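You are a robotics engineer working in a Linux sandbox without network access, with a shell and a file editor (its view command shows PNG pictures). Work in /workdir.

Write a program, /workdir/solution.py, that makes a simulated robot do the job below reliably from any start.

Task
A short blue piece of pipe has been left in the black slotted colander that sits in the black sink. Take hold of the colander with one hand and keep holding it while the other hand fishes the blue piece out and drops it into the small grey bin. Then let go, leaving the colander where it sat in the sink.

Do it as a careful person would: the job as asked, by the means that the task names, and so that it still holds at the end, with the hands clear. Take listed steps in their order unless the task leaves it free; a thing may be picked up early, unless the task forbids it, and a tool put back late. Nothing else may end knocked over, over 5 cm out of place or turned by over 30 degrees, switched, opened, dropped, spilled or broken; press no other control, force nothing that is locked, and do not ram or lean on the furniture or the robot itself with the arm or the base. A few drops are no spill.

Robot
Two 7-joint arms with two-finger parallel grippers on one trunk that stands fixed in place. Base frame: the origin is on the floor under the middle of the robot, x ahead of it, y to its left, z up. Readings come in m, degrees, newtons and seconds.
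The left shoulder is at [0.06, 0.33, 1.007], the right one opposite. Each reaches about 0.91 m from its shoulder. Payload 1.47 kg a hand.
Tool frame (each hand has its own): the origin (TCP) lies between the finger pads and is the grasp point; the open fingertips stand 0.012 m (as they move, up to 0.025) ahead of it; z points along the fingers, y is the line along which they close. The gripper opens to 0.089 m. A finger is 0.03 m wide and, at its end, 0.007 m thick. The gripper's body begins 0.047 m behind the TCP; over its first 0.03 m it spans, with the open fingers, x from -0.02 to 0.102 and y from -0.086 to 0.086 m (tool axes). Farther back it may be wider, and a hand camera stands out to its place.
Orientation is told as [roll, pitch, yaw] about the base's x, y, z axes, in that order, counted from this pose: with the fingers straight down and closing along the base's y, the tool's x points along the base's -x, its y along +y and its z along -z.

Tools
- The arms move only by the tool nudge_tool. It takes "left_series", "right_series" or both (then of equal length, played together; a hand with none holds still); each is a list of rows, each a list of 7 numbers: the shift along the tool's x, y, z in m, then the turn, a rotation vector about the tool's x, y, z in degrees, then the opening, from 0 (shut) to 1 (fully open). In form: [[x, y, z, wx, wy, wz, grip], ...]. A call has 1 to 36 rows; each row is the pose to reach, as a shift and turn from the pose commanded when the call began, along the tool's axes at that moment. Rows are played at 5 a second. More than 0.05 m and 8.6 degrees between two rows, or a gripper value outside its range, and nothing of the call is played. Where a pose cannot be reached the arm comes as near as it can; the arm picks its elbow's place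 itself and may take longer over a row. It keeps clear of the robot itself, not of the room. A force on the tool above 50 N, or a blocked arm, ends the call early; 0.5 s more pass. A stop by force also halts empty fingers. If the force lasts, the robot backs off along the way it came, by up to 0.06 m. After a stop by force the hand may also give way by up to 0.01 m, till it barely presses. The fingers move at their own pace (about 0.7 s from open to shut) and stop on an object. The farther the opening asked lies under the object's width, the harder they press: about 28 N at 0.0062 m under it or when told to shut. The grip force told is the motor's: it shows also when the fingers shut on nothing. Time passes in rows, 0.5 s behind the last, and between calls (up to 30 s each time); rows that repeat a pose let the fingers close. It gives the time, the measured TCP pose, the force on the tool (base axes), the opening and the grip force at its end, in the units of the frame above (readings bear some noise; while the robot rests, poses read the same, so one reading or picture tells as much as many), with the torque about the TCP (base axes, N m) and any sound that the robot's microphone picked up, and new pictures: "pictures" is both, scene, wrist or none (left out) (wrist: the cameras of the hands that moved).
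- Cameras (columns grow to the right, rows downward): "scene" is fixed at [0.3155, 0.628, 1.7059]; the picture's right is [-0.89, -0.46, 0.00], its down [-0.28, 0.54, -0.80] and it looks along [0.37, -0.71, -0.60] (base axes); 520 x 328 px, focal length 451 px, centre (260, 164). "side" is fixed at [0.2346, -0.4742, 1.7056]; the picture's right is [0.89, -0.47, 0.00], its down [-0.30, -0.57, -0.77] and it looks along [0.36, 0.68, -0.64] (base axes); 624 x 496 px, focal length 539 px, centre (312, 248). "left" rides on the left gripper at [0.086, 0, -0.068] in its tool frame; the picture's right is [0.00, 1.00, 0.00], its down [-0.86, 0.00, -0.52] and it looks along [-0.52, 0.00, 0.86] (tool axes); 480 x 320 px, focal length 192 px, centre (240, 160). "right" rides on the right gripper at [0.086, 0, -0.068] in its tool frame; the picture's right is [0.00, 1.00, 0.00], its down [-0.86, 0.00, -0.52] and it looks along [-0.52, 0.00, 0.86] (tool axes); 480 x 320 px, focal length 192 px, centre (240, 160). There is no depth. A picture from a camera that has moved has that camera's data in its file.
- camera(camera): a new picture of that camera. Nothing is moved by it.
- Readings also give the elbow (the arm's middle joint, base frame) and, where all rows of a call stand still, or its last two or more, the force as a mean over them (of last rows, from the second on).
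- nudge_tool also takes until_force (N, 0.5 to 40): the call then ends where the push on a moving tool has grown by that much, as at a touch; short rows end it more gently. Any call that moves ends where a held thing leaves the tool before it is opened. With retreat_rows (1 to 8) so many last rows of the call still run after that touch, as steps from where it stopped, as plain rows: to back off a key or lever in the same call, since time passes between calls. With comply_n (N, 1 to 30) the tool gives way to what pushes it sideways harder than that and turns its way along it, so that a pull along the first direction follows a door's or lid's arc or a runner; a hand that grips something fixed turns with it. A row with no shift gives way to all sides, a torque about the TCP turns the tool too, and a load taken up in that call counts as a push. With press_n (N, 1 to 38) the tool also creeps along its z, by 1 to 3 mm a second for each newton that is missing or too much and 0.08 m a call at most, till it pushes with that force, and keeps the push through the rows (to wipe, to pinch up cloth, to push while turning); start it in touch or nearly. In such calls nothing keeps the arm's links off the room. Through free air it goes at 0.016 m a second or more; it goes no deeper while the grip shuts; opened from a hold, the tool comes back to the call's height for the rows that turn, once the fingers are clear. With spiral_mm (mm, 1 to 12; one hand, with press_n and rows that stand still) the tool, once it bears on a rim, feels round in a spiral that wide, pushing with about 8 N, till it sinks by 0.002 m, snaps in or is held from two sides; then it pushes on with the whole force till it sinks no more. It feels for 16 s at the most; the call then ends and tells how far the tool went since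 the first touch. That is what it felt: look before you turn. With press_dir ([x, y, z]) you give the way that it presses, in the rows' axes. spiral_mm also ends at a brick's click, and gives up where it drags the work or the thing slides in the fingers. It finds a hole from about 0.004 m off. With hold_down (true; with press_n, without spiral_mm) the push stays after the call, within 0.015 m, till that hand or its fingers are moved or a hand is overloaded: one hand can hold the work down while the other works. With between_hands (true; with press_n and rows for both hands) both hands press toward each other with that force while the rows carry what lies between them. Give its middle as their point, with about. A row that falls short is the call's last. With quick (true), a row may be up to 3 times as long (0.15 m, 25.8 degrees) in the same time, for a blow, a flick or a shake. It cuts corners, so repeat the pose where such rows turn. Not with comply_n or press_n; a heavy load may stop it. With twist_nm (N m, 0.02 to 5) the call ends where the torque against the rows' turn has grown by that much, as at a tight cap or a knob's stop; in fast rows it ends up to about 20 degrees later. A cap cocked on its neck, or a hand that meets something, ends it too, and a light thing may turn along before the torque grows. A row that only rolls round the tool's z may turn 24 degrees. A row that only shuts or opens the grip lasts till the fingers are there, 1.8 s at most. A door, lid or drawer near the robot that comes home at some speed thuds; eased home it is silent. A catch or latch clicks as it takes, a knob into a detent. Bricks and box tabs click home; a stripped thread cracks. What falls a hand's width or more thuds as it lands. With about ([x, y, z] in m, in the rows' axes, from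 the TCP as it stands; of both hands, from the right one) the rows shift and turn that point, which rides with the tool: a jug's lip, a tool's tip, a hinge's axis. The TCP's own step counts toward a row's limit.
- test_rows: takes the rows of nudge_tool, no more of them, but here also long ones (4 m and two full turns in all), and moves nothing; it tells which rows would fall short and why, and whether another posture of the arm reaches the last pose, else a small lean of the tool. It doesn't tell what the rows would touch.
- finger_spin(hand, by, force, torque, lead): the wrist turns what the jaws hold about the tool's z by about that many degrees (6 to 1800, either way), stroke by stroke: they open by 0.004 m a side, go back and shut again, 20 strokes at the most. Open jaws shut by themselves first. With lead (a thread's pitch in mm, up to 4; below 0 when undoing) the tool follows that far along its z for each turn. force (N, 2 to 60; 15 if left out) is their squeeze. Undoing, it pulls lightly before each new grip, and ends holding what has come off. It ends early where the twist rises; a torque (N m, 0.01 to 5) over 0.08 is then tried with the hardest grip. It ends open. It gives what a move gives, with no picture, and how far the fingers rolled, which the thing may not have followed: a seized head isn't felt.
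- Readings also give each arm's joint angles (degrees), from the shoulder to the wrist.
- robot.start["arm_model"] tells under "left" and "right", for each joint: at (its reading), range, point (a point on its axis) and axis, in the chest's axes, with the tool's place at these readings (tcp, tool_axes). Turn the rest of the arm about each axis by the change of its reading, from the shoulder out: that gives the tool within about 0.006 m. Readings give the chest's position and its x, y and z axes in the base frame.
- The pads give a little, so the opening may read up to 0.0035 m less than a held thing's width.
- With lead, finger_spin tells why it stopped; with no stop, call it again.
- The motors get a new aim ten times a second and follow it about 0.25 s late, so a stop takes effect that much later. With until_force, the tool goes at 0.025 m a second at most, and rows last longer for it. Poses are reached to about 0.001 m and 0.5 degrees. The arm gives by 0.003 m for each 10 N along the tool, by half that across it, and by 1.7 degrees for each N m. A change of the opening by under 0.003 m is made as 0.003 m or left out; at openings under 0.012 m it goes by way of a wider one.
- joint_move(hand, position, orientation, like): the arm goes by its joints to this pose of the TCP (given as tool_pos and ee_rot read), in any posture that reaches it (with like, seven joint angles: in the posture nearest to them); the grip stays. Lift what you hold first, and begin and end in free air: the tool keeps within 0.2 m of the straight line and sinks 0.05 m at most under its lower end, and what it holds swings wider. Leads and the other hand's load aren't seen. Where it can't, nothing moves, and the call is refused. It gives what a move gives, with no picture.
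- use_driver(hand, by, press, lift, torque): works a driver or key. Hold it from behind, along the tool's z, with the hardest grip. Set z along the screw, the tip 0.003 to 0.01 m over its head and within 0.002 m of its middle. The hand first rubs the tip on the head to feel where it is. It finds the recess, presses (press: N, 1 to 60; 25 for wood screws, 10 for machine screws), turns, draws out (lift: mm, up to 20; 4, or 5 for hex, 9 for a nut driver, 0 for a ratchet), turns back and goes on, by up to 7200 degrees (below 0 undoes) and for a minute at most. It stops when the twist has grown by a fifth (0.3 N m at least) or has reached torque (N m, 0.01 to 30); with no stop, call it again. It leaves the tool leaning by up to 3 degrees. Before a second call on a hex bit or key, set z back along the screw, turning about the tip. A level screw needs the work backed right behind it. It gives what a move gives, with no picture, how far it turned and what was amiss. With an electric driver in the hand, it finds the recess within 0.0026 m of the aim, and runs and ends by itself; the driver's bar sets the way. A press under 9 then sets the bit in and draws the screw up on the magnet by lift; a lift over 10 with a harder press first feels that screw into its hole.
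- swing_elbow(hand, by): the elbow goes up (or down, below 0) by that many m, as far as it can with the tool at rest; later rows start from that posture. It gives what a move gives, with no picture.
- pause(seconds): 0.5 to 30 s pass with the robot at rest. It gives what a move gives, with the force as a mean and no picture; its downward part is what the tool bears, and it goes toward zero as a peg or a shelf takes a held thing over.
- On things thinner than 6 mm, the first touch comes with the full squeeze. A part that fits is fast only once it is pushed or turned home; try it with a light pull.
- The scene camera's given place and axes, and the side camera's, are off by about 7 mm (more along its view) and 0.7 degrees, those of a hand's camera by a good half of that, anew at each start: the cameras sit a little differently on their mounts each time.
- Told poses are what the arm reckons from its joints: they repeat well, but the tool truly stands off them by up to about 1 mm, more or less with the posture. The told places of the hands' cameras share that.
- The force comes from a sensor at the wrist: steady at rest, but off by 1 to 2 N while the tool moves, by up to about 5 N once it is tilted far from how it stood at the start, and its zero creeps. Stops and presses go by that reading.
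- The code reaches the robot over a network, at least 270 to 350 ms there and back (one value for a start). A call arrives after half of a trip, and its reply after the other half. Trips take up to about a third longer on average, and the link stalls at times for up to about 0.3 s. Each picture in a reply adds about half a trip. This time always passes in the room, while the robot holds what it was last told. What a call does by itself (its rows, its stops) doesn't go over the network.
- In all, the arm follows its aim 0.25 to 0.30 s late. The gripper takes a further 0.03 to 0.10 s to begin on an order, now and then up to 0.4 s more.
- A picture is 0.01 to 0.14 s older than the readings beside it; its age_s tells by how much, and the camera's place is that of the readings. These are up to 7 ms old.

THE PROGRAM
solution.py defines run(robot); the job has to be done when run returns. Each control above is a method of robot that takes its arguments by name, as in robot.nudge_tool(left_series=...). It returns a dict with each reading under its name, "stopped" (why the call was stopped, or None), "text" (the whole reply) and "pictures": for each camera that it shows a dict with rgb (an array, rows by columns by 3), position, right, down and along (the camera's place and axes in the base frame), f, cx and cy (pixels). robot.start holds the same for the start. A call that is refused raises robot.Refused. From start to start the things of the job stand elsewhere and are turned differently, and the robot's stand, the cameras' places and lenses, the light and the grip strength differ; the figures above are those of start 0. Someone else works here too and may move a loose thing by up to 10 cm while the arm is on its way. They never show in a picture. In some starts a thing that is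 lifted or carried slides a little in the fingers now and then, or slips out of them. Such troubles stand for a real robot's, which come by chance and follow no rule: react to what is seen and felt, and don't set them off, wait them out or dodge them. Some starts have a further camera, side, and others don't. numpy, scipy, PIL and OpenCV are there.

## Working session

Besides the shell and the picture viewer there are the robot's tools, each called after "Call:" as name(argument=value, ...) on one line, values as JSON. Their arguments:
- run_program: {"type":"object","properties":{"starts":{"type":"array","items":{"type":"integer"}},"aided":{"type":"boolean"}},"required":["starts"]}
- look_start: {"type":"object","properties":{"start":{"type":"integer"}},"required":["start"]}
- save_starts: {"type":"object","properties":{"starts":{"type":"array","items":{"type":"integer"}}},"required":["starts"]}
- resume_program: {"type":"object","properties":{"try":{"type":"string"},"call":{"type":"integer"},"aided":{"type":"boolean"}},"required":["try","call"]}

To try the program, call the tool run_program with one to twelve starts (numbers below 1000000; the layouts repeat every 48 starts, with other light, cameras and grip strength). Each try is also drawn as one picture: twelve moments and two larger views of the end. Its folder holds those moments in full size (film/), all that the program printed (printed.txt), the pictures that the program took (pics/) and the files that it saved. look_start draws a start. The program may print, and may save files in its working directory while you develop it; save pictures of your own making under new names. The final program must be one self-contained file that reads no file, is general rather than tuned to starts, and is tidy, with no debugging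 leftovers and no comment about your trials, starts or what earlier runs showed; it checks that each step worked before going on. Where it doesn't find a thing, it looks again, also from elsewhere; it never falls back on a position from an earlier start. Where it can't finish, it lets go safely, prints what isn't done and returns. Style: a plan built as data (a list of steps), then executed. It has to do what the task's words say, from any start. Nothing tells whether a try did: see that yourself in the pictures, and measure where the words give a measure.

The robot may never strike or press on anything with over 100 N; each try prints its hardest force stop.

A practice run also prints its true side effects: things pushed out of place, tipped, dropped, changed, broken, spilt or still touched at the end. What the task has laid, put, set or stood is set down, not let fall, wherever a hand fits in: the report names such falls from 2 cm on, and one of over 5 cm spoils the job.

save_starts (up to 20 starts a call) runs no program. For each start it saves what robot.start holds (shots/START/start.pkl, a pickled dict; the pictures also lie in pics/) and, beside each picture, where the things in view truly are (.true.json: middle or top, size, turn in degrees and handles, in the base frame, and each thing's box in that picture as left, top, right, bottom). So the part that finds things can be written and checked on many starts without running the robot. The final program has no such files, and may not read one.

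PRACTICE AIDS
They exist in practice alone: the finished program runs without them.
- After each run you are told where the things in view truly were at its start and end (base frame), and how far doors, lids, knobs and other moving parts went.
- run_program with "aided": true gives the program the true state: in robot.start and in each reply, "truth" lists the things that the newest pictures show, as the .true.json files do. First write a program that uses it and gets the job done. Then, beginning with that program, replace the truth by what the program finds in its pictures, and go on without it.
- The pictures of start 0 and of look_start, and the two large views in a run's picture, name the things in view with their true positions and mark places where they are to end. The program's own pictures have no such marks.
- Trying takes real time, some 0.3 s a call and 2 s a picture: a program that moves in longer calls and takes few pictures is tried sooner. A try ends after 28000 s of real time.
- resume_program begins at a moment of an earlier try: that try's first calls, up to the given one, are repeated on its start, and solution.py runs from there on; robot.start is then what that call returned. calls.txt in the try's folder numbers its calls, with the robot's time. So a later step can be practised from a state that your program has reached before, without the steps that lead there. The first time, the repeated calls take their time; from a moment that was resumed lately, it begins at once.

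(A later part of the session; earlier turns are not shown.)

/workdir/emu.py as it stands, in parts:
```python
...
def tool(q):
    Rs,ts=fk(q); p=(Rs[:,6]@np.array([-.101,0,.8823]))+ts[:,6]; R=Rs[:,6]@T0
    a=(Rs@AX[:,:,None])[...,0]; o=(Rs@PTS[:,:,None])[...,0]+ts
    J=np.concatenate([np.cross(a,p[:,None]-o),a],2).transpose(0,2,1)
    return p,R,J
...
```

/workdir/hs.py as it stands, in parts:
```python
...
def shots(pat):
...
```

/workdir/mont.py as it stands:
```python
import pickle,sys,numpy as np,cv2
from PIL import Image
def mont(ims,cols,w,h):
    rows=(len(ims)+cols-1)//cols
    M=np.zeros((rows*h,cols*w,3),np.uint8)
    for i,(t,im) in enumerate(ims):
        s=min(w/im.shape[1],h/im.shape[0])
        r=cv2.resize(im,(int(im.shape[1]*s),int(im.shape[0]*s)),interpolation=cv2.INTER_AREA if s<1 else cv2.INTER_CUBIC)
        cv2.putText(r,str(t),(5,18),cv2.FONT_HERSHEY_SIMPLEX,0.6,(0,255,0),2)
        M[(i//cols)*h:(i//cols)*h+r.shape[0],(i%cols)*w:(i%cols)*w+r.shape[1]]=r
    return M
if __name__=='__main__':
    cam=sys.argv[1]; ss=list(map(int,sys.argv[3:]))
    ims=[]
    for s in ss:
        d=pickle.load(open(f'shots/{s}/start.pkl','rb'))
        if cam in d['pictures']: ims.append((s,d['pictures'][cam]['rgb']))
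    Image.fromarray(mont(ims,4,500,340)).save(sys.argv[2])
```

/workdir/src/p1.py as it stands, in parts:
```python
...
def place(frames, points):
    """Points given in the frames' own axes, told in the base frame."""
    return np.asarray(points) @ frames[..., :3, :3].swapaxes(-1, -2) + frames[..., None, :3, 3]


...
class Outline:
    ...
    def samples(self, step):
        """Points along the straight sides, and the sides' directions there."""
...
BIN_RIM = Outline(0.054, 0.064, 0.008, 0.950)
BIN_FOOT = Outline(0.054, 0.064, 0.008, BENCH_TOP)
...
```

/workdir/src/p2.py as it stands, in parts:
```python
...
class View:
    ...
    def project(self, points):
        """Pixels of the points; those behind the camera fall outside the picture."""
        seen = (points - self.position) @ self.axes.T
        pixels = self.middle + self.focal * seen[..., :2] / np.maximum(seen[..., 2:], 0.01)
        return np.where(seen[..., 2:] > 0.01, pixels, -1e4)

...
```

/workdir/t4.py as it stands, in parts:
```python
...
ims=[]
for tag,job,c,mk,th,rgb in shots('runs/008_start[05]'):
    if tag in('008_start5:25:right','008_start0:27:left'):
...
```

```bash
cd /workdir && cat src/p4.py && cat src/dev.py
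```

```text
# ------------------------------------------------------------------------------- the job

TRAVEL, CARRY, NEAR, CREEP = 0.035, 0.025, 0.015, 0.005
TURN_PER_ROW, ROWS_PER_CALL = 7.0, 24
VIEW_OPENING = 0.064


class Setback(Exception):
    """A step did not work."""


@dataclass
class Sighting:
    """The pipe's pose, what it lies on, and how well the picture fits."""
    pose: np.ndarray
    on: str
    fit: float


def aligned(frame, earlier):
    """The frame, or the same turned half round if that is nearer to the earlier one."""
    return pose(frame[:3, 3], turn(Z, 180) @ frame[:3, :3]) if frame[:3, 0] @ earlier[:3, 0] < 0 else frame


class Job:
    """The robot, what it knows of the room, and the steps of the job."""

    def __init__(self, robot):
        self.robot, self.room = robot, Room()
        self.arms = {side: Arm(side, robot.start) for side in ("left", "right")}
        pictures = robot.start["pictures"]
        self.mounts = {side: mount_error(pictures[side], arm.tool) for side, arm in self.arms.items()}
        self.fixed_cameras = [camera for camera in pictures if camera not in self.arms]
        self.fisher = self.holder = None
        self.pipe = self.load = self.hold = self.drop = self.colander_sat = None

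    # Moving

    def nudge(self, arm, rows, **stops):
        """Plays the rows with the arm's opening, and tells why they were stopped, if they were."""
        rows = np.c_[rows, np.full(len(rows), min(arm.opening / FULL_OPENING, 1.0))]
        reply = self.robot.nudge_tool(**{f"{arm.side}_series": rows.tolist()}, **stops)
        for each in self.arms.values():
            each.read(reply)
        return reply["stopped"]

    def set_jaws(self, arm, opening):
        arm.opening = opening
        self.nudge(arm, np.zeros((2, 6)))

    def glide(self, arm, path, pace, **stops):
        """Follows a finely sampled path at a pace (m a row), starting and ending gently."""
        lengths = np.linalg.norm(np.diff(path[:, :3, 3], axis=0), axis=1)
        angles = np.linalg.norm(to_rotvec(path[:-1, :3, :3].swapaxes(1, 2) @ path[1:, :3, :3]), axis=1)
        progress = np.r_[0, np.cumsum(np.maximum(lengths / pace, np.degrees(angles) / TURN_PER_ROW))]
        marks = np.linspace(0, progress[-1], int(progress[-1] / ROWS_PER_CALL) + 2)
        for first, last in zip(marks, marks[1:]):
            count = np.arange(1, int(last - first) + 4)
            speeds = np.minimum(np.minimum(count, count[::-1]), 3)
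            wanted = first + (last - first) * np.cumsum(speeds) / speeds.sum()
            indices = np.round(np.interp(wanted, progress, np.arange(len(path)))).astype(int)
            steps = np.linalg.inv(arm.tool) @ path[indices]
            stopped = self.nudge(arm, np.c_[steps[:, :3, 3], np.degrees(to_rotvec(steps[:, :3, :3]))], **stops)
            if stopped:
                return stopped
        return None

    def straight(self, arm, goal, pace=NEAR, **stops):
        return self.glide(arm, between(arm.tool, goal, np.linspace(0, 1, 201)), pace, **stops)

    def planner(self, arm):
        other = next(each for each in self.arms.values() if each is not arm)
        return Planner(self.room, arm, other, self.load if arm is self.fisher else None)

    def travel(self, arm, options):
        """Takes the hand to the entry of the best option that a clear path leads to."""
        planner, loaded = self.planner(arm), arm is self.fisher and self.load is not None
        ranked, _, long_way = planner.rank(options)
        for i in np.unique(np.minimum((0, 1, 4, 12, 30), len(long_way) - 1)) if len(long_way) else ():
            option = ranked[i]
            path = planner.route(option, long_way[i])
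            if path is not None:
                break
        else:
            raise Setback(f"the {arm.side} hand has no clear way there")
        if not loaded and abs(arm.opening - option.opening) > 0.002:
            self.set_jaws(arm, option.opening)
        stopped = self.glide(arm, path, CARRY if loaded else TRAVEL)
        if stopped or gap(arm.tool, option.entry)[0] > 0.01:
            raise Setback(f"the {arm.side} hand did not get there: {stopped or 'it fell short'}")
        return option

    # Looking

    def views(self, *cameras):
        """New pictures, with the parts that the arms cover left out."""
        views = []
        for camera in cameras:
            picture = self.robot.camera(camera=camera)["pictures"][camera]
            view = View(picture, 1.0 if camera in self.arms else FIXED_CAMERA_WEIGHT)
            if camera in self.arms:
                view.position += self.arms[camera].tool[:3, :3] @ self.mounts[camera]
            for arm in self.arms.values():
                for balls in (finger_balls(arm.width, -1), finger_balls(arm.width, 1), PALM_BALLS[:10]):
                    view.hide(place(arm.tool, balls[:, :3]), balls[:, 3] + 0.002)
                centres, radii = arm.balls(arm.joints, PALM_BALLS[10:12])
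                for i in range(len(centres) - 1):
                    view.hide(centres[i:i + 2], radii[i:i + 2])
            if self.load is not None:
                balls = pipe_balls(self.fisher.tool @ self.load)
                view.hide(balls[:, :3], balls[:, 3] + 0.003)
            views.append(view)
        return views

    def see_colander(self, views):
        found, score = locate(views, COLANDER_LOOK, self.room.sink, 0.1, 0.07, range(-30, 31, 3), self.room.colander)
        self.note("colander", found, score)
        if score > 0.4:
            self.room.colander = found
        return score > 0.4

    def see_bin(self, views):
        sink = self.room.sink
        found, score = locate(views, BIN_LOOK, sink @ flat_pose(0.04, 0.25, 0), 0.36, 0.12, range(0, 180, 6), self.room.bin, sink)
        self.note("bin", found, score)
        if score > 0.5:
            self.room.bin = found if self.room.bin is None else aligned(found, self.room.bin)
        return score > 0.5

    def see_pipe(self, view):
        """The best sighting of the pipe in a view, or None."""
        sightings = []
        for pixel, mask in blue_patches(view):
            landing = self.room.landing(view.position, view.ray(pixel))
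            if landing:
                found, fit = fit_pipe(view, mask, landing[2], landing[1])
                sightings.append(Sighting(found, landing[0], fit))
        best = max(sightings, key=lambda sighting: sighting.fit, default=None)
        if best:
            self.note("pipe", best.pose, best.fit, best.on)
        return best if best and best.fit > 0.5 else None

    def look_down_on(self, arm, target, distance, tried=()):
        """Brings a hand's camera over a point, away from the places already tried."""
        options = ways_to_see(self.room, target, distance, VIEW_OPENING)
        for earlier in tried:
            apart = np.linalg.norm(place(options.goal, CAMERA_AT[None])[:, 0] - earlier.position, axis=1)
            options.cost += np.exp(-(apart / 0.07) ** 2)
        self.travel(arm, options)
        return self.views(arm.side)[0]

    def note(self, *what):
        pass

    # Steps

    def find_things(self):
        views = self.views(*self.arms, *self.fixed_cameras)
        sink, score = locate(views, SINK_LOOK, flat_pose(0.65, 0, 0), 0.3, 0.5, range(0, 180, 4))
        self.note("sink", sink, score)
        if score < 0.4:
            raise Setback("the sink is not in sight")
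        self.room.sink = sink if sink[:3, 1] @ sink[:3, 3] < 0 else sink @ flat_pose(0, 0, 180)
        if not (self.see_colander(views) and self.see_bin(views)):
            raise Setback("the colander or the bin is not in sight")
        self.fisher, self.holder = sorted(
            self.arms.values(), key=lambda arm: np.linalg.norm(arm.shoulder[:2] - self.room.colander[:2, 3]))

    def look_into_colander(self):
        tried = []
        for _ in range(3):
            view = self.look_down_on(self.fisher, self.room.colander[:3, 3] + COLANDER_FLOOR * Z, 0.30, tried)
            tried.append(view)
            if self.see_colander([view]):
                self.pipe = self.see_pipe(view)
                if self.pipe:
                    return
        raise Setback("the pipe is not in sight in the colander")

    def holds_that_leave_room(self):
        """Ways to hold the colander, each with the cost of fishing and dropping beside it."""
        holds, hold_joints, _ = Planner(self.room, self.holder).rank(ways_to_hold(self.room.colander))
        holds = holds[:60]
        picks, pick_joints, _ = Planner(self.room, self.fisher).rank(ways_to_pick(self.pipe.pose))
        if not len(picks.cost):
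            raise Setback("the pipe is out of reach")
        load = np.linalg.inv(picks.goal[0]) @ self.pipe.pose
        drops, drop_joints, _ = Planner(self.room, self.fisher, load=load).rank(
            ways_to_drop(self.room.bin, load, picks.opening[0]))
        holds.cost[:] = 0
        for options, joints in ((picks, pick_joints), (drops, drop_joints)):
            fisher = self.fisher.balls(joints[:100], hand_balls(VIEW_OPENING))
            for i in range(len(holds.cost)):
                gaps = spacing(*fisher, *self.holder.balls(hold_joints[i, 1], hand_balls(WALL))).min(1)
                holds.cost[i] += (options.cost[:100] + worry(gaps / 0.06)).min(initial=1.0)
        holds.cost -= holds.cost.min(initial=np.inf)
        return holds

    def take_hold(self):
        arm, planned = self.holder, self.room.colander
        option = self.travel(arm, self.holds_that_leave_room())
        if not self.see_colander(self.views(self.fisher.side, arm.side)):
            raise Setback("the colander is not in sight")
        shift, angle = gap(planned, self.room.colander)
        if shift > 0.012 or angle > 5:
            raise Setback("the colander has moved")
        correction = self.room.colander @ np.linalg.inv(planned)
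        self.straight(arm, correction @ option.entry)
        self.hold = correction @ option.entry
        stopped = self.straight(arm, correction @ option.goal, CREEP, until_force=7)
        if not stopped:
            self.set_jaws(arm, 0.0)
        if stopped or not self.holding():
            self.release_colander()
            raise Setback("the fingers missed the colander's wall")
        self.colander_sat = self.room.colander

    def holding(self):
        arm = self.holder
        return arm.opening == 0 and 0.0015 < arm.width < 0.009 and arm.squeeze > 5

    def release_colander(self):
        if self.hold is not None:
            self.set_jaws(self.holder, HOLD_OPENING)
            self.straight(self.holder, self.hold, CREEP)
            self.hold = None

    def find_pipe(self):
        arm, room = self.fisher, self.room
        self.load = None
        if arm.opening < 0.04:
            self.set_jaws(arm, VIEW_OPENING)
        self.pipe = self.see_pipe(self.views(arm.side)[0])
        if self.pipe is None:
            raise Setback("the pipe is not in sight")

    def grip_pipe(self):
        arm, planned = self.fisher, self.pipe.pose
        option = self.travel(arm, ways_to_pick(planned))
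        for share in (0.0, 0.7, None):
            if share is None:
                break
            if share:
                self.straight(arm, between(entry, goal, (share,))[0])
            self.pipe = self.see_pipe(self.views(arm.side)[0])
            found = self.pipe and aligned(self.pipe.pose, planned)
            if self.pipe is None or gap(planned, found)[0] > 0.008 or gap(planned, found)[1] > 12:
                if share:
                    self.straight(arm, entry)
                raise Setback("the pipe is not where it was")
            entry, goal = (found @ np.linalg.inv(planned) @ each for each in (option.entry, option.goal))
        self.straight(arm, goal, CREEP, until_force=6)
        self.set_jaws(arm, 0.0)
        if not self.has_pipe():
            self.set_jaws(arm, option.opening)
            self.straight(arm, entry)
            raise Setback("the fingers missed the pipe")
        self.load, self.release_opening = np.linalg.inv(arm.tool) @ found, option.opening
        if self.straight(arm, entry) or not self.has_pipe():
            self.set_jaws(arm, option.opening)
            self.straight(arm, entry)
            raise Setback("the pipe slipped out")

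    def has_pipe(self):
        return self.fisher.opening == 0 and self.fisher.width > 0.012

    def carry_pipe(self):
        arm = self.fisher
        self.see_bin(self.views(*self.fixed_cameras))
        for _ in range(4):
            planned = self.room.bin
            option = self.travel(arm, ways_to_drop(planned, self.load, self.release_opening))
            if not self.has_pipe():
                raise Setback("the pipe slipped out")
            if not self.see_bin(self.views(arm.side, *self.fixed_cameras)):
                continue
            if gap(planned, self.room.bin)[0] < 0.015 and gap(planned, self.room.bin)[1] < 10:
                shift = self.room.bin[:3, 3] - planned[:3, 3]
                self.drop = (shifted(option.entry, shift), shifted(option.goal, shift))
                return
        raise Setback("the bin is not in sight")

    def drop_pipe(self):
        arm, (entry, goal) = self.fisher, self.drop
        self.straight(arm, goal, CREEP, until_force=6)
        self.set_jaws(arm, self.release_opening)
        self.load = None
        self.straight(arm, entry)
        self.pipe = self.see_pipe(self.views(arm.side)[0])
        if self.pipe is None or self.pipe.on != "bin":
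            raise Setback("the pipe is not in the bin")

    def let_go(self):
        self.release_colander()

    def stand_clear(self):
        self.look_down_on(self.holder, self.room.colander[:3, 3] + COLANDER_FLOOR * Z, 0.38)


@dataclass(frozen=True)
class Step:
    """What a step achieves, the method that does it, and the step to go back to if it fails."""
    aim: str
    action: object
    back_to: object
    tries: int = 4


PLAN = [
    Step("find the sink, the colander and the bin", Job.find_things, Job.find_things),
    Step("look into the colander", Job.look_into_colander, Job.find_things),
    Step("take hold of the colander", Job.take_hold, Job.look_into_colander),
    Step("find the pipe", Job.find_pipe, Job.find_pipe),
    Step("fish the pipe out", Job.grip_pipe, Job.find_pipe, tries=8),
    Step("carry the pipe to the bin", Job.carry_pipe, Job.find_pipe),
    Step("drop the pipe into the bin", Job.drop_pipe, Job.find_pipe),
    Step("let go of the colander", Job.let_go, Job.let_go),
    Step("move the hands clear", Job.stand_clear, Job.stand_clear),
]


def run(robot):
    job, failures, index = Job(robot), {step: 0 for step in PLAN}, 0
    while index < len(PLAN):
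        step = PLAN[index]
        try:
            step.action(job)
            index += 1
        except (Setback, robot.Refused) as trouble:
            print(f"Could not {step.aim}: {trouble}.")
            failures[step] += 1
            if failures[step] == step.tries:
                job.release_colander()
                print("Not done: " + "; ".join(step.aim for step in PLAN[index:]) + ".")
                return
            index = [step.action for step in PLAN].index(step.back_to)
    print("Done: the pipe is in the bin and the colander is where it sat.")


# ---- development wrapper
import pickle, time, traceback
class Rec:
    def __init__(s, r):
        s.r, s.start, s.Refused, s.log, s.n = r, r.start, r.Refused, [("start", {}, r.start)], 0
        s.truth = {t["name"]: t for t in r.start.get("truth", [])}; s.time = 0; s.gf = 0; s.lines = []
    def __getattr__(s, name):
        def f(**k):
            s.n += 1
            r = getattr(s.r, name)(**k); s.log.append((name, k, r)); s.time = r.get("time", s.time)
            for t in r.get("truth", None) or []:
                o = s.truth.get(t["name"])
                if o and t["name"] in ("parts bin", "sink colander", "pipe offcut") and not (t["name"] == "pipe offcut" and min(r.get("left_grasp_force", s.gf), r.get("right_grasp_force", s.gf)) + s.gf > 5) and np.linalg.norm(np.subtract(o["centre"], t["centre"])) > .006: print("  MOVED", t["name"], o["centre"], t["centre"], o.get("yaw"), t.get("yaw"), "call", s.n)
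                s.truth[t["name"]] = t
            if "left_grasp_force" in r: s.gf = min(r["left_grasp_force"], r["right_grasp_force"])
            if r.get("stopped"): print("  stop@%d t=%.0f" % (s.n, s.time), r["stopped"][:150])
            if name == "nudge_tool":
                h = "left" if "left_series" in k else "right"
                s.lines.append("%d t=%.1f %s rows %d pos %s J %s w %.4f gf %.0f F %s %s" % (s.n, s.time, h, len(k[h + "_series"]), r[h + "_tool_pos"], np.round(r[h + "_joint angles"]), r[h + "_gripper_width"], r[h + "_grasp_force"], r[h + "_ft_force"], r["stopped"] or ""))
            return r
        return f
def _note(self, name, F, *vals):
    R = self.robot; t = R.truth.get({"colander": "sink colander", "bin": "parts bin", "pipe": "pipe offcut", "sink": "flanged sink"}[name])
    e = "" if t is None else "err %s yaw %.1f" % (((F[:2, 3] - t["centre"][:2]) * 1000).round(1), (yaw_of(F) - t.get("yaw", 0) + 90) % 180 - 90)
    R.lines.append("   %d see %s %s %.0f %s %s" % (R.n, name, F[:3, 3].round(3), yaw_of(F), [round(float(v), 2) if not isinstance(v, str) else v for v in vals], e))
Job.note = _note
_route = Planner.route
def _r(self, option, *a):
    t = time.time(); p = _route(self, option, *a)
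    REC[0].lines.append("   route %s cost %.2f margin %.2f optcost %.2f open %.3f lean %.0f t %.1f" % (self.arm.side, self.last[0], self.last[2], option.cost, option.opening, np.degrees(np.arccos(-option.goal[2, 2])), time.time() - t))
    return p
Planner.route = _r
REC = [None]
_run = run
def run(robot):
    R = REC[0] = Rec(robot)
    try: _run(R)
    except Exception: traceback.print_exc(file=__import__("sys").stdout)
    print("calls", R.n, "time", R.time)
    pickle.dump(R.log, open("log.pkl", "wb")); open("trace.txt", "w").write("\n".join(R.lines) + "\n")
```

```bash
cd /workdir && cat common.py hs.py t2.py t3.py tp.py tq.py; ls runs; cat runs/008_start6/trace.txt | head -80
```

```text
import pickle,json,glob,os,numpy as np
def load(s):
    d=pickle.load(open(f'/workdir/shots/{s}/start.pkl','rb'))
    th={}
    for f in glob.glob(f'/workdir/shots/{s}/pics/*.true.json'):
        for t in json.load(open(f))['things']: th[t['name']]=t
    return d,th
def proj(p,P):
    d=np.asarray(P,float)-p['position']
    z=d@p['along']
    return np.stack([p['cx']+p['f']*(d@p['right'])/z,p['cy']+p['f']*(d@p['down'])/z],-1)
def ray(p,u,v):
    r=np.array(p['along'])+(u-p['cx'])/p['f']*np.array(p['right'])+(v-p['cy'])/p['f']*np.array(p['down'])
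    return r/np.linalg.norm(r)
def onz(p,u,v,z):
    r=ray(p,u,v); return p['position']+r*(z-p['position'][2])/r[2]
def Rz(a):
    a=np.radians(a); return np.array([[np.cos(a),-np.sin(a),0],[np.sin(a),np.cos(a),0],[0,0,1]])
def roomcam(s,cam):
    d,th=load(s); p=dict(d['pictures'][cam]); c=th['sink colander']; R=Rz(c['yaw']); C=np.array(c['centre'][:2]+[0])
    p['position']=(p['position']-C)@R
    for k in('right','down','along'): p[k]=p[k]@R
    return p
def rectify(p,O,ex,ey,xr,yr,res):
    import cv2
    xs=np.arange(xr[0],xr[1],res); ys=np.arange(yr[0],yr[1],res)
    X,Y=np.meshgrid(xs,ys)
    P=np.array(O)+X[...,None]*np.array(ex)+Y[...,None]*np.array(ey)
    uv=proj(p,P).astype(np.float32)
    uv[((P-p['position'])@p['along'])<0.01]=-10
    return cv2.remap(p['rgb'],uv[...,0],uv[...,1],cv2.INTER_LINEAR)
def truth(s):
    d,th=load(s); c=th['sink colander']
    ce=np.array(c['centre'])+Rz(c['yaw'])@[.06,-.02,0]
    th.setdefault('flanged sink',dict(centre=list(ce),yaw=c['yaw']))
    return d,th
import sys,time,pickle,glob,os
exec("\n".join(open(f'/workdir/src/p{i}.py').read() for i in(1,2,3,4)))
from common import truth as load
from PIL import Image
from mont import mont
np.set_printoptions(precision=2,suppress=True,linewidth=190)
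def fp(t): return flat_pose(*t['centre'][:2],t['yaw'])
def err(F,t,mod=180): return np.r_[(F[:2,3]-t['centre'][:2])*1000,(yaw_of(F)-t.get('yaw',0)+mod/2)%mod-mod/2].round(1)
class Fake:
    def camera(s,camera): return s.r
def shots(pat):
    "yields (tag, job, camera, view, truth, rgb)"
    for f in sorted(glob.glob(pat+'/log.pkl')):
        L=pickle.load(open(f,'rb')); R=Fake(); R.start=L[0][2]; s=int(f.split('start')[1].split('/')[0].split('_')[0])
        job=Job(R); th=load(s%48)[1]; th.update({t['name']:t for t in R.start.get('truth',[])})
        job.room.sink=fp(th['flanged sink'])
        for i,(n,k,r) in enumerate(L):
            th.update({t['name']:t for t in r.get('truth') or []})
            job.room.colander=fp(th['sink colander']); job.room.bin=fp(th['parts bin'])
            if 'left_tool_pos' in r:
                for a in job.arms.values(): a.read(r)
            if n=='camera':
                job.load=None
                for a in job.arms.values():
                    if a.squeeze>5 and a.width>.012: job.fisher=a; job.load=pose([0,0,.012],turn(Z,90 if a.width>.035 else 0))
                R.r=r; c=k['camera']
                yield f"{f.split('/')[1]}:{i}:{c}",job,c,(lambda c=c: job.views(c)[0]),dict(th),r['pictures'][c]['rgb']
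from hs import *
last=None
for tag,job,c,mk,th,rgb in shots(sys.argv[1]):
    if c not in job.arms or int(tag.split(':')[1])<5: continue
    v=mk(); a=job.arms[c]; N=[]; job.note=lambda *w: N.append(w); job.room.bin=job.room.bin@flat_pose(.05,0,0); job.room.colander=None
    if a.tool[2,3]<1.06:
        job.see_bin([v]); w=N[-1]; print('bin','%.2f/%.2f'%(w[2],LAST[1][0]),err(w[1],th['parts bin']),tag)
    elif a.tool[2,3]>1.2 and a.width<.035:
        job.see_colander([v,last]); w=N[-1]; print('colboth','%.2f/%.2f'%(w[2],LAST[1][0]),err(w[1],th['sink colander']),tag)
    elif a.tool[2,3]>1.25:
        job.see_colander([v]); w=N[-1]; print('col','%.2f/%.2f'%(w[2],LAST[1][0]),err(w[1],th['sink colander']),tag)
    last=v
# start pictures through the job's own finder
from hs import *
class F2:
    def __init__(s,d): s.start=d
    def camera(s,camera): return s.start
for s in map(int,sys.argv[1:]):
    d,th=load(s); job=Job(F2(d)); out=[]
    job.note=lambda n,F,sc: out.append('%s %s %.2f/%.2f'%(n,err(F,th[{'sink':'flanged sink','colander':'sink colander','bin':'parts bin'}[n]]),sc,LAST[1][0]))
    t=time.time()
    try: job.find_things()
    except Setback as e: out.append(str(e))
    print(s,' | '.join(out),'t %.1f'%(time.time()-t))
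import sys,time
exec(open('src/p1.py').read()+open('src/p2.py').read()+open('src/p3.py').read())
from common import truth as load
np.set_printoptions(precision=2,suppress=True,linewidth=190)
def fp(t): return flat_pose(*t['centre'][:2],t['yaw'])
def desc(room,P):
    R=room.colander[:3,:3].T@P[:3,:3]; p=local(room.colander,P[:3,3])
    return 'p%s lean %.0f to %.0f camdir %.0f'%((p*100).round(1),np.degrees(np.arccos(-R[2,2])),np.degrees(np.arctan2(-R[1,2],-R[0,2])),np.degrees(np.arctan2(R[1,0],R[0,0])))
def emul(arm,path):
    j,m=arm.follow(path[None]); arm.joints=j[0,-1]; arm.tool=path[-1]
def go(room,pl,opts,tag,opening=None):
    t0=time.time(); o,j,lw=pl.rank(opts); t1=time.time()
    if not len(lw): print('  ',tag,'NO OPTIONS'); return None
    for k in range(3):
        path=pl.route(o[k],lw[k])
        if path is not None: break
    if path is None: print('  ',tag,'NO ROUTE',pl.last[0],pl.last[2]); return None
    emul(pl.arm,path[::8]); pl.arm.width=o.opening[k]
    print('  ',tag,k,'n',len(lw),'cost %.2f'%o.cost[k],desc(room,o.goal[k]),'w',o.opening[k],'route %.2f m %.2f'%(pl.last[0],pl.last[2]),pl.last[3].round(1),'%.1f'%pl.last[4],pl.last[5],'J',np.degrees(pl.arm.joints).round(0),'t %.1f %.1f'%(t1-t0,time.time()-t1))
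    return o[k]
def line(arm,g): emul(arm,between(arm.tool,g,np.linspace(0,1,8)))
if __name__=='__main__':
  for s in map(int,sys.argv[1:]):
    d,th=load(s); arms={h:Arm(h,d) for h in('left','right')}
    room=Room(); room.sink=fp(th['flanged sink']); room.colander=fp(th['sink colander']); room.bin=fp(th['parts bin'])
    pipe=room.colander@pose([0,-.03,1.0755],np.eye(3))
    f,h=sorted(arms.values(),key=lambda a:np.linalg.norm(a.shoulder[:2]-room.colander[:2,3]))
    print(s,th['sink colander']['centre'],'bin',local(room.colander,room.bin[:3,3]),'fisher',f.side)
    go(room,Planner(room,f,h),ways_to_see(room,room.colander[:3,3]+Z*1.07,.29,.064),'see')
    t0=time.time()
    H,Hj,Hl=Planner(room,h,f).rank(ways_to_hold(room.colander))
    P,Pj,_=Planner(room,f).rank(ways_to_pick(pipe))
    held=np.linalg.inv(P.goal[0])@pipe
    D,Dj,_=Planner(room,f,load=held).rank(ways_to_drop(room.bin,held,P.opening[0]))
    print('   n',len(Hl),len(Pj),len(Dj),'t %.1f'%(time.time()-t0))
    H=H[:60]; tot=H.cost.copy()
    for i in range(len(tot)):
        hb=h.balls(Hj[i,1],hand_balls(WALL))
        for O,J in((P,Pj),(D,Dj)):
            sp=spacing(*f.balls(J[:100],hand_balls(.064)),*hb).min(1)
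            tot[i]+=(O.cost[:100]+worry(sp/.06)).min()
    H.cost=tot-tot.min(); H=H[np.argsort(tot)[:5]]
    print('   joint cost %.2f'%tot.min())
    o=go(room,Planner(room,h,f),H,'hold')
    if o is None: continue
    line(h,o.goal); h.width=WALL
    o=go(room,Planner(room,f,h),ways_to_pick(pipe),'pick')
    if o is None: continue
    line(f,o.goal); held=np.linalg.inv(o.goal)@pipe; line(f,o.entry)
    o=go(room,Planner(room,f,h,held),ways_to_drop(room.bin,held,o.opening),'drop')
# feasibility of picks over the colander floor, with the hold chosen for the usual place
from tp import *
def setup(s,shift=(0,0,0),quiet=True):
    d,th=load(s); arms={h:Arm(h,d) for h in('left','right')}
    room=Room(); room.sink=fp(th['flanged sink']); room.colander=fp(th['sink colander'])@flat_pose(*shift); room.bin=fp(th['parts bin'])
    pipe=room.colander@pose([0,-.03,1.0755],np.eye(3))
    f,h=sorted(arms.values(),key=lambda a:np.linalg.norm(a.shoulder[:2]-room.colander[:2,3]))
    go(room,Planner(room,f,h),ways_to_see(room,room.colander[:3,3]+Z*1.07,.30,.064),'see')
    H,Hj,Hl=Planner(room,h).rank(ways_to_hold(room.colander))
    P,Pj,_=Planner(room,f).rank(ways_to_pick(pipe)); held=np.linalg.inv(P.goal[0])@pipe
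    D,Dj,_=Planner(room,f,load=held).rank(ways_to_drop(room.bin,held,P.opening[0]))
    H=H[:60]; H.cost[:]=0
    for i in range(len(H.cost)):
        hb=h.balls(Hj[i,1],hand_balls(WALL))
        for O,J in((P,Pj),(D,Dj)):
            H.cost[i]+=(O.cost[:100]+worry(spacing(*f.balls(J[:100],hand_balls(.064)),*hb).min(1)/.06)).min()
    H.cost-=H.cost.min()
    o=go(room,Planner(room,h,f),H,'hold'); line(h,o.goal); h.width=WALL
    return room,f,h
if __name__=='__main__':
  for s in map(int,sys.argv[1:]):
    print(s); room,f,h=setup(s); rows={}
    for yaw in(0,45,90):
        ex=.023*abs(np.cos(np.radians(yaw)))+.0105*abs(np.sin(np.radians(yaw))); ey=.023*abs(np.sin(np.radians(yaw)))+.0105*abs(np.cos(np.radians(yaw)))
        for iv,v in enumerate(np.array((-1,-.8,-.4,0,.4,.8,1))*(.0955-ey)):
            t=''
            for u in np.array((-1,-.85,-.5,0,.5,.85,1))*(.1255-ex):
                o,_,_=Planner(room,f,h).rank(ways_to_pick(room.colander@pose([u,v,1.0755],turn(Z,yaw))),keep=100)
                t+=' %.1f%s'%(o.cost[0],'e' if o.opening[0]>.05 else 'a') if len(o.cost) else '  -- '
            rows[iv]=rows.get(iv,'')+t+'  |'
    for r in rows.values(): print(r)
004_start21
005_start29
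005_start44
006_start0
006_start29
007_start0
007_start29
008_start0
008_start1
008_start2
008_start21
008_start3
008_start4
008_start40
008_start44
008_start5
008_start6
008_start7
008_start8
   3 see sink [ 0.695 -0.152  0.   ] 90 [0.34, 0.61, 1.0] 
   3 see colander [ 0.677 -0.212  0.   ] 90 [0.35, 0.8, 1.0] err [ 6.7 -1.8] yaw 0.3
   3 see bin [ 0.441 -0.216  0.   ] -109 [0.42, 0.62, 1.0] err [ 4.9 -3.1] yaw 0.7
   route right cost 0.19 margin 1.44 optcost 0.00 open 0.064 lean 35 t 0.4
4 t=4.7 right rows 2 pos [0.2304, -0.2228, 1.2955] J [  26.  -32.    3.   87.    2.  125. -151.] w 0.0640 gf 0 F [0.0, 0.0, 0.0] 
5 t=10.8 right rows 26 pos [0.6265, -0.2245, 1.2591] J [  1.  -2.   8.  85.   6.  62. -13.] w 0.0640 gf 0 F [0.3, -1.0, 1.9] 
   6 see colander [ 0.668 -0.209  0.   ] 91 [0.35, 0.73, 0.84] err [-2.   1.3] yaw 0.7
   6 see pipe [ 0.699 -0.208  1.076] 91 [0.76, 'colander'] err [-0.6  1.9] yaw 1.2
   route left cost 0.35 margin 0.68 optcost 0.12 open 0.028 lean 50 t 0.4
7 t=14.3 left rows 2 pos [0.3206, 0.0054, 1.295] J [  35.    9.   21.   48.   -4.  124. -126.] w 0.0280 gf 0 F [-0.2, 0.0, 0.0] 
8 t=19.6 left rows 22 pos [0.4352, -0.0181, 1.2641] J [ 18.   2.   7.  76.  38.  92. -20.] w 0.0280 gf 0 F [-0.2, 0.7, 0.4] 
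9 t=24.8 left rows 22 pos [0.5691, -0.1248, 1.2319] J [ 25.  24.   7.  60.  41.  70. 116.] w 0.0280 gf 0 F [0.5, 1.3, 0.4] 
   11 see colander [ 0.672 -0.207  0.   ] 90 [0.33, 0.75, 1.0] err [1.9 2.5] yaw -0.0
12 t=27.4 left rows 3 pos [0.5731, -0.123, 1.2317] J [ 24.  26.   7.  57.  41.  72. 116.] w 0.0280 gf 0 F [0.0, 1.0, 0.5] 
13 t=30.5 left rows 11 pos [0.5742, -0.1222, 1.187] J [ 24.  23.   8.  69.  43.  66. 110.] w 0.0280 gf 0 F [0.2, 1.1, 0.6] 
14 t=32.2 left rows 2 pos [0.5742, -0.1222, 1.1871] J [ 24.  23.   8.  69.  43.  66. 110.] w 0.0040 gf 26 F [0.3, 0.8, 0.7] 
   15 see pipe [ 0.701 -0.209  1.076] 88 [0.8, 'colander'] err [0.  0.9] yaw -1.9
   route right cost 0.20 margin 0.70 optcost 0.20 open 0.064 lean 24 t 0.4
16 t=35.9 right rows 9 pos [0.6731, -0.2084, 1.244] J [ 9. 22.  7. 50. -9. 85. 16.] w 0.0640 gf 0 F [0.1, -0.5, 1.2] 
   17 see pipe [ 0.7   -0.209  1.076] 88 [0.83, 'colander'] err [-0.8  1.4] yaw -2.0
18 t=39.3 right rows 10 pos [0.6862, -0.2089, 1.1383] J [ 8. 15.  6. 79. -9. 64. 18.] w 0.0640 gf 0 F [0.3, -0.6, 1.4] 
   19 see pipe [ 0.682 -0.301  1.076] 87 [0.88, 'colander'] err [ 1.2 -0.1] yaw -2.1
20 t=42.8 right rows 10 pos [0.6719, -0.2073, 1.243] J [ 10.  21.   6.  51. -10.  85.  17.] w 0.0640 gf 0 F [0.4, -0.6, 0.9] 
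   21 see pipe [ 0.681 -0.299  1.076] 89 [0.77, 'colander'] err [0.4 1.7] yaw 0.5
   route right cost 129.65 margin -0.89 optcost 0.56 open 0.042 lean 37 t 1.0
   route right cost 137.86 margin -0.92 optcost 0.58 open 0.042 lean 37 t 1.0
   route right cost 0.23 margin 0.64 optcost 0.62 open 0.042 lean 28 t 0.4
22 t=47.3 right rows 2 pos [0.6718, -0.2073, 1.2432] J [ 10.  21.   6.  51. -10.  85.  17.] w 0.0419 gf 0 F [0.4, -0.6, 1.1] 
23 t=52.2 right rows 20 pos [0.6573, -0.2836, 1.2491] J [   4.   20.   14.   52.  -27.   91. -101.] w 0.0419 gf 0 F [0.6, -0.7, 0.6] 
   24 see pipe [ 0.682 -0.301  1.076] 88 [0.8, 'colander'] err [-0.1  0.4] yaw -1.5
25 t=55.6 right rows 10 pos [0.6707, -0.2956, 1.1438] J [  0.  14.  13.  79. -26.  72. -93.] w 0.0419 gf 0 F [0.5, -0.7, 0.6] 
   26 see pipe [ 0.682 -0.3    1.076] 88 [0.85, 'colander'] err [-0.1  1. ] yaw -1.2
27 t=59.4 right rows 12 pos [0.6754, -0.2984, 1.0993] J [ -1.  13.  13.  87. -27.  65. -92.] w 0.0419 gf 0 F [0.4, -0.7, 0.7] 
28 t=61.1 right rows 2 pos [0.6754, -0.2983, 1.0992] J [ -1.  13.  13.  87. -27.  65. -92.] w 0.0216 gf 28 F [0.2, -0.6, 1.0] 
29 t=64.6 right rows 13 pos [0.6579, -0.2837, 1.2487] J [  5.  21.  14.  51. -28.  93. -99.] w 0.0216 gf 28 F [0.7, -0.6, 0.3] 
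   30 see bin [ 0.321 -0.266  0.   ] -91 [0.06, 0.48, 0.22] err [-115.3  -53.4] yaw 19.2
   route right cost 0.33 margin 0.51 optcost 0.03 open 0.042 lean 10 t 1.0
31 t=71.5 right rows 20 pos [0.4296, -0.2372, 1.0286] J [ -3. -25.  11. 132.  14.  67. -58.] w 0.0211 gf 28 F [-0.1, 0.0, 0.5] 
   33 see bin [ 0.436 -0.214  0.   ] -110 [0.32, 0.86, 0.83] err [-0.2 -0.7] yaw 0.1
34 t=77.2 right rows 19 pos [0.4306, -0.2226, 0.9503] J [ -1. -21.  13. 142.  15.  52. -57.] w 0.0211 gf 28 F [0.3, -0.1, 0.8] 
35 t=78.9 right rows 2 pos [0.4305, -0.2226, 0.9503] J [ -1. -20.  13. 142.  15.  53. -58.] w 0.0416 gf 0 F [0.1, 0.0, 0.5] 
36 t=81.4 right rows 8 pos [0.4236, -0.2349, 1.0291] J [ -2. -26.  10. 133.  13.  67. -57.] w 0.0416 gf 0 F [0.0, 0.1, 0.4] 
   37 see pipe [ 0.438 -0.226  0.914] 60 [0.9, 'bin'] err [-0.7 -0.2] yaw 0.5
38 t=83.4 left rows 2 pos [0.5742, -0.1223, 1.1871] J [ 24.  23.   8.  69.  43.  66. 110.] w 0.0280 gf 0 F [0.0, 0.9, 0.4] 
39 t=86.5 left rows 11 pos [0.5737, -0.1225, 1.2316] J [ 24.  26.   7.  57.  40.  72. 116.] w 0.0280 gf 0 F [0.0, 0.7, 0.4] 
   route left cost 0.11 margin 1.17 optcost 0.19 open 0.064 lean 56 t 0.4
40 t=88.6 left rows 2 pos [0.5736, -0.1225, 1.2318] J [ 24.  26.   7.  57.  40.  72. 116.] w 0.0640 gf 0 F [-0.2, 0.7, 0.3] 
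41 t=94.3 left rows 24 pos [0.5835, -0.08, 1.2981] J [24.  5. 13. 84. 14. 36. -8.] w 0.0640 gf 0 F [0.3, 1.4, 0.4] 
```

```bash
cd /workdir && python - <<'EOF'
from hs import *
ims=[]
for tag,job,c,mk,th,rgb in shots('runs/008_start[05]'):
    a=job.arms.get(c)
    if a is None or a.tool[2,3]>1.06: continue
    v=mk(); im=cv2.resize(rgb,None,fx=2,fy=2,interpolation=cv2.INTER_CUBIC)
    for o,col in((BIN_RIM,(255,0,0)),(BIN_FOOT,(0,255,0))):
        p=v.project(place(job.room.bin,o.samples(.004)[0]))*2+.5
        for q in p: cv2.circle(im,(int(q[0]),int(q[1])),1,col,-1)
    cv2.putText(im,tag,(5,20),0,.7,(255,255,0),2); ims.append(im)
print(len(ims))
ims=ims[:4]
while len(ims)<4: ims.append(ims[0]*0)
Image.fromarray(np.vstack([np.hstack(ims[:2]),np.hstack(ims[2:4])])).save('view/b1.png')
EOF
```

```text
14
```

View /workdir/view/b1.png

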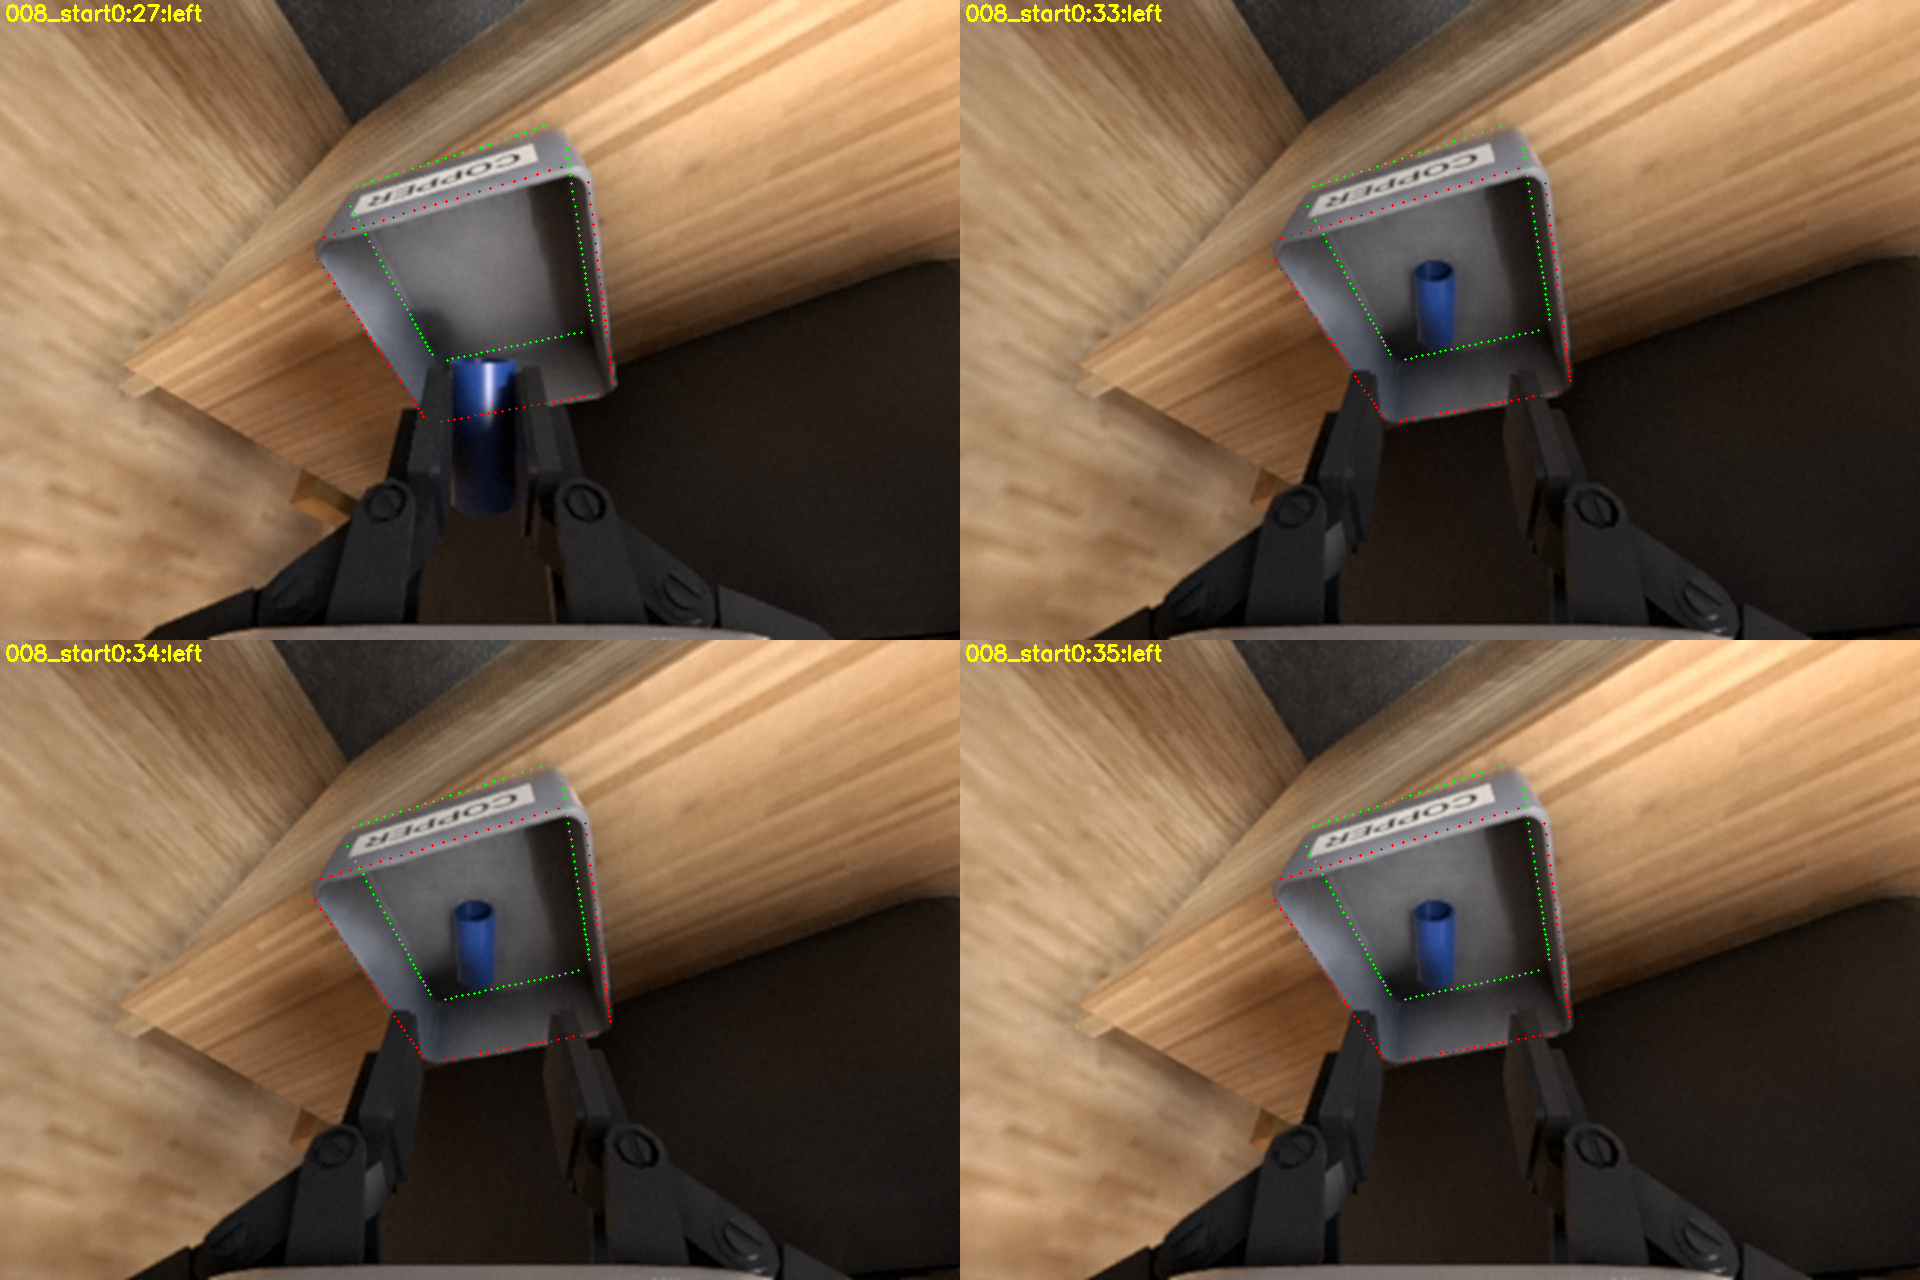

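```bash
cd /workdir && python - <<'EOF'
from hs import *
ims=[]
for tag,job,c,mk,th,rgb in shots('runs/008_start5'):
    a=job.arms.get(c)
    if a is None or a.tool[2,3]>1.06: continue
    v=mk(); im=cv2.resize(rgb,None,fx=1.5,fy=1.5,interpolation=cv2.INTER_CUBIC)
    for o,col in((BIN_RIM,(255,0,0)),(BIN_FOOT,(0,255,0))):
        p=v.project(place(job.room.bin,o.samples(.004)[0]))*1.5+.5
        for q in p: cv2.circle(im,(int(q[0]),int(q[1])),1,col,-1)
    cv2.putText(im,tag,(5,20),0,.7,(255,255,0),2); ims.append(im)
    ims.append(cv2.resize((v.tones*255*(.5+.5*v.seen[...,None])).astype(np.uint8),None,fx=1.5,fy=1.5))
print(len(ims))
ims=ims[:4]
while len(ims)<4: ims.append(ims[0]*0)
Image.fromarray(np.vstack([np.hstack(ims[:2]),np.hstack(ims[2:4])])).save('view/b1.png')
EOF
```

```text
16
```

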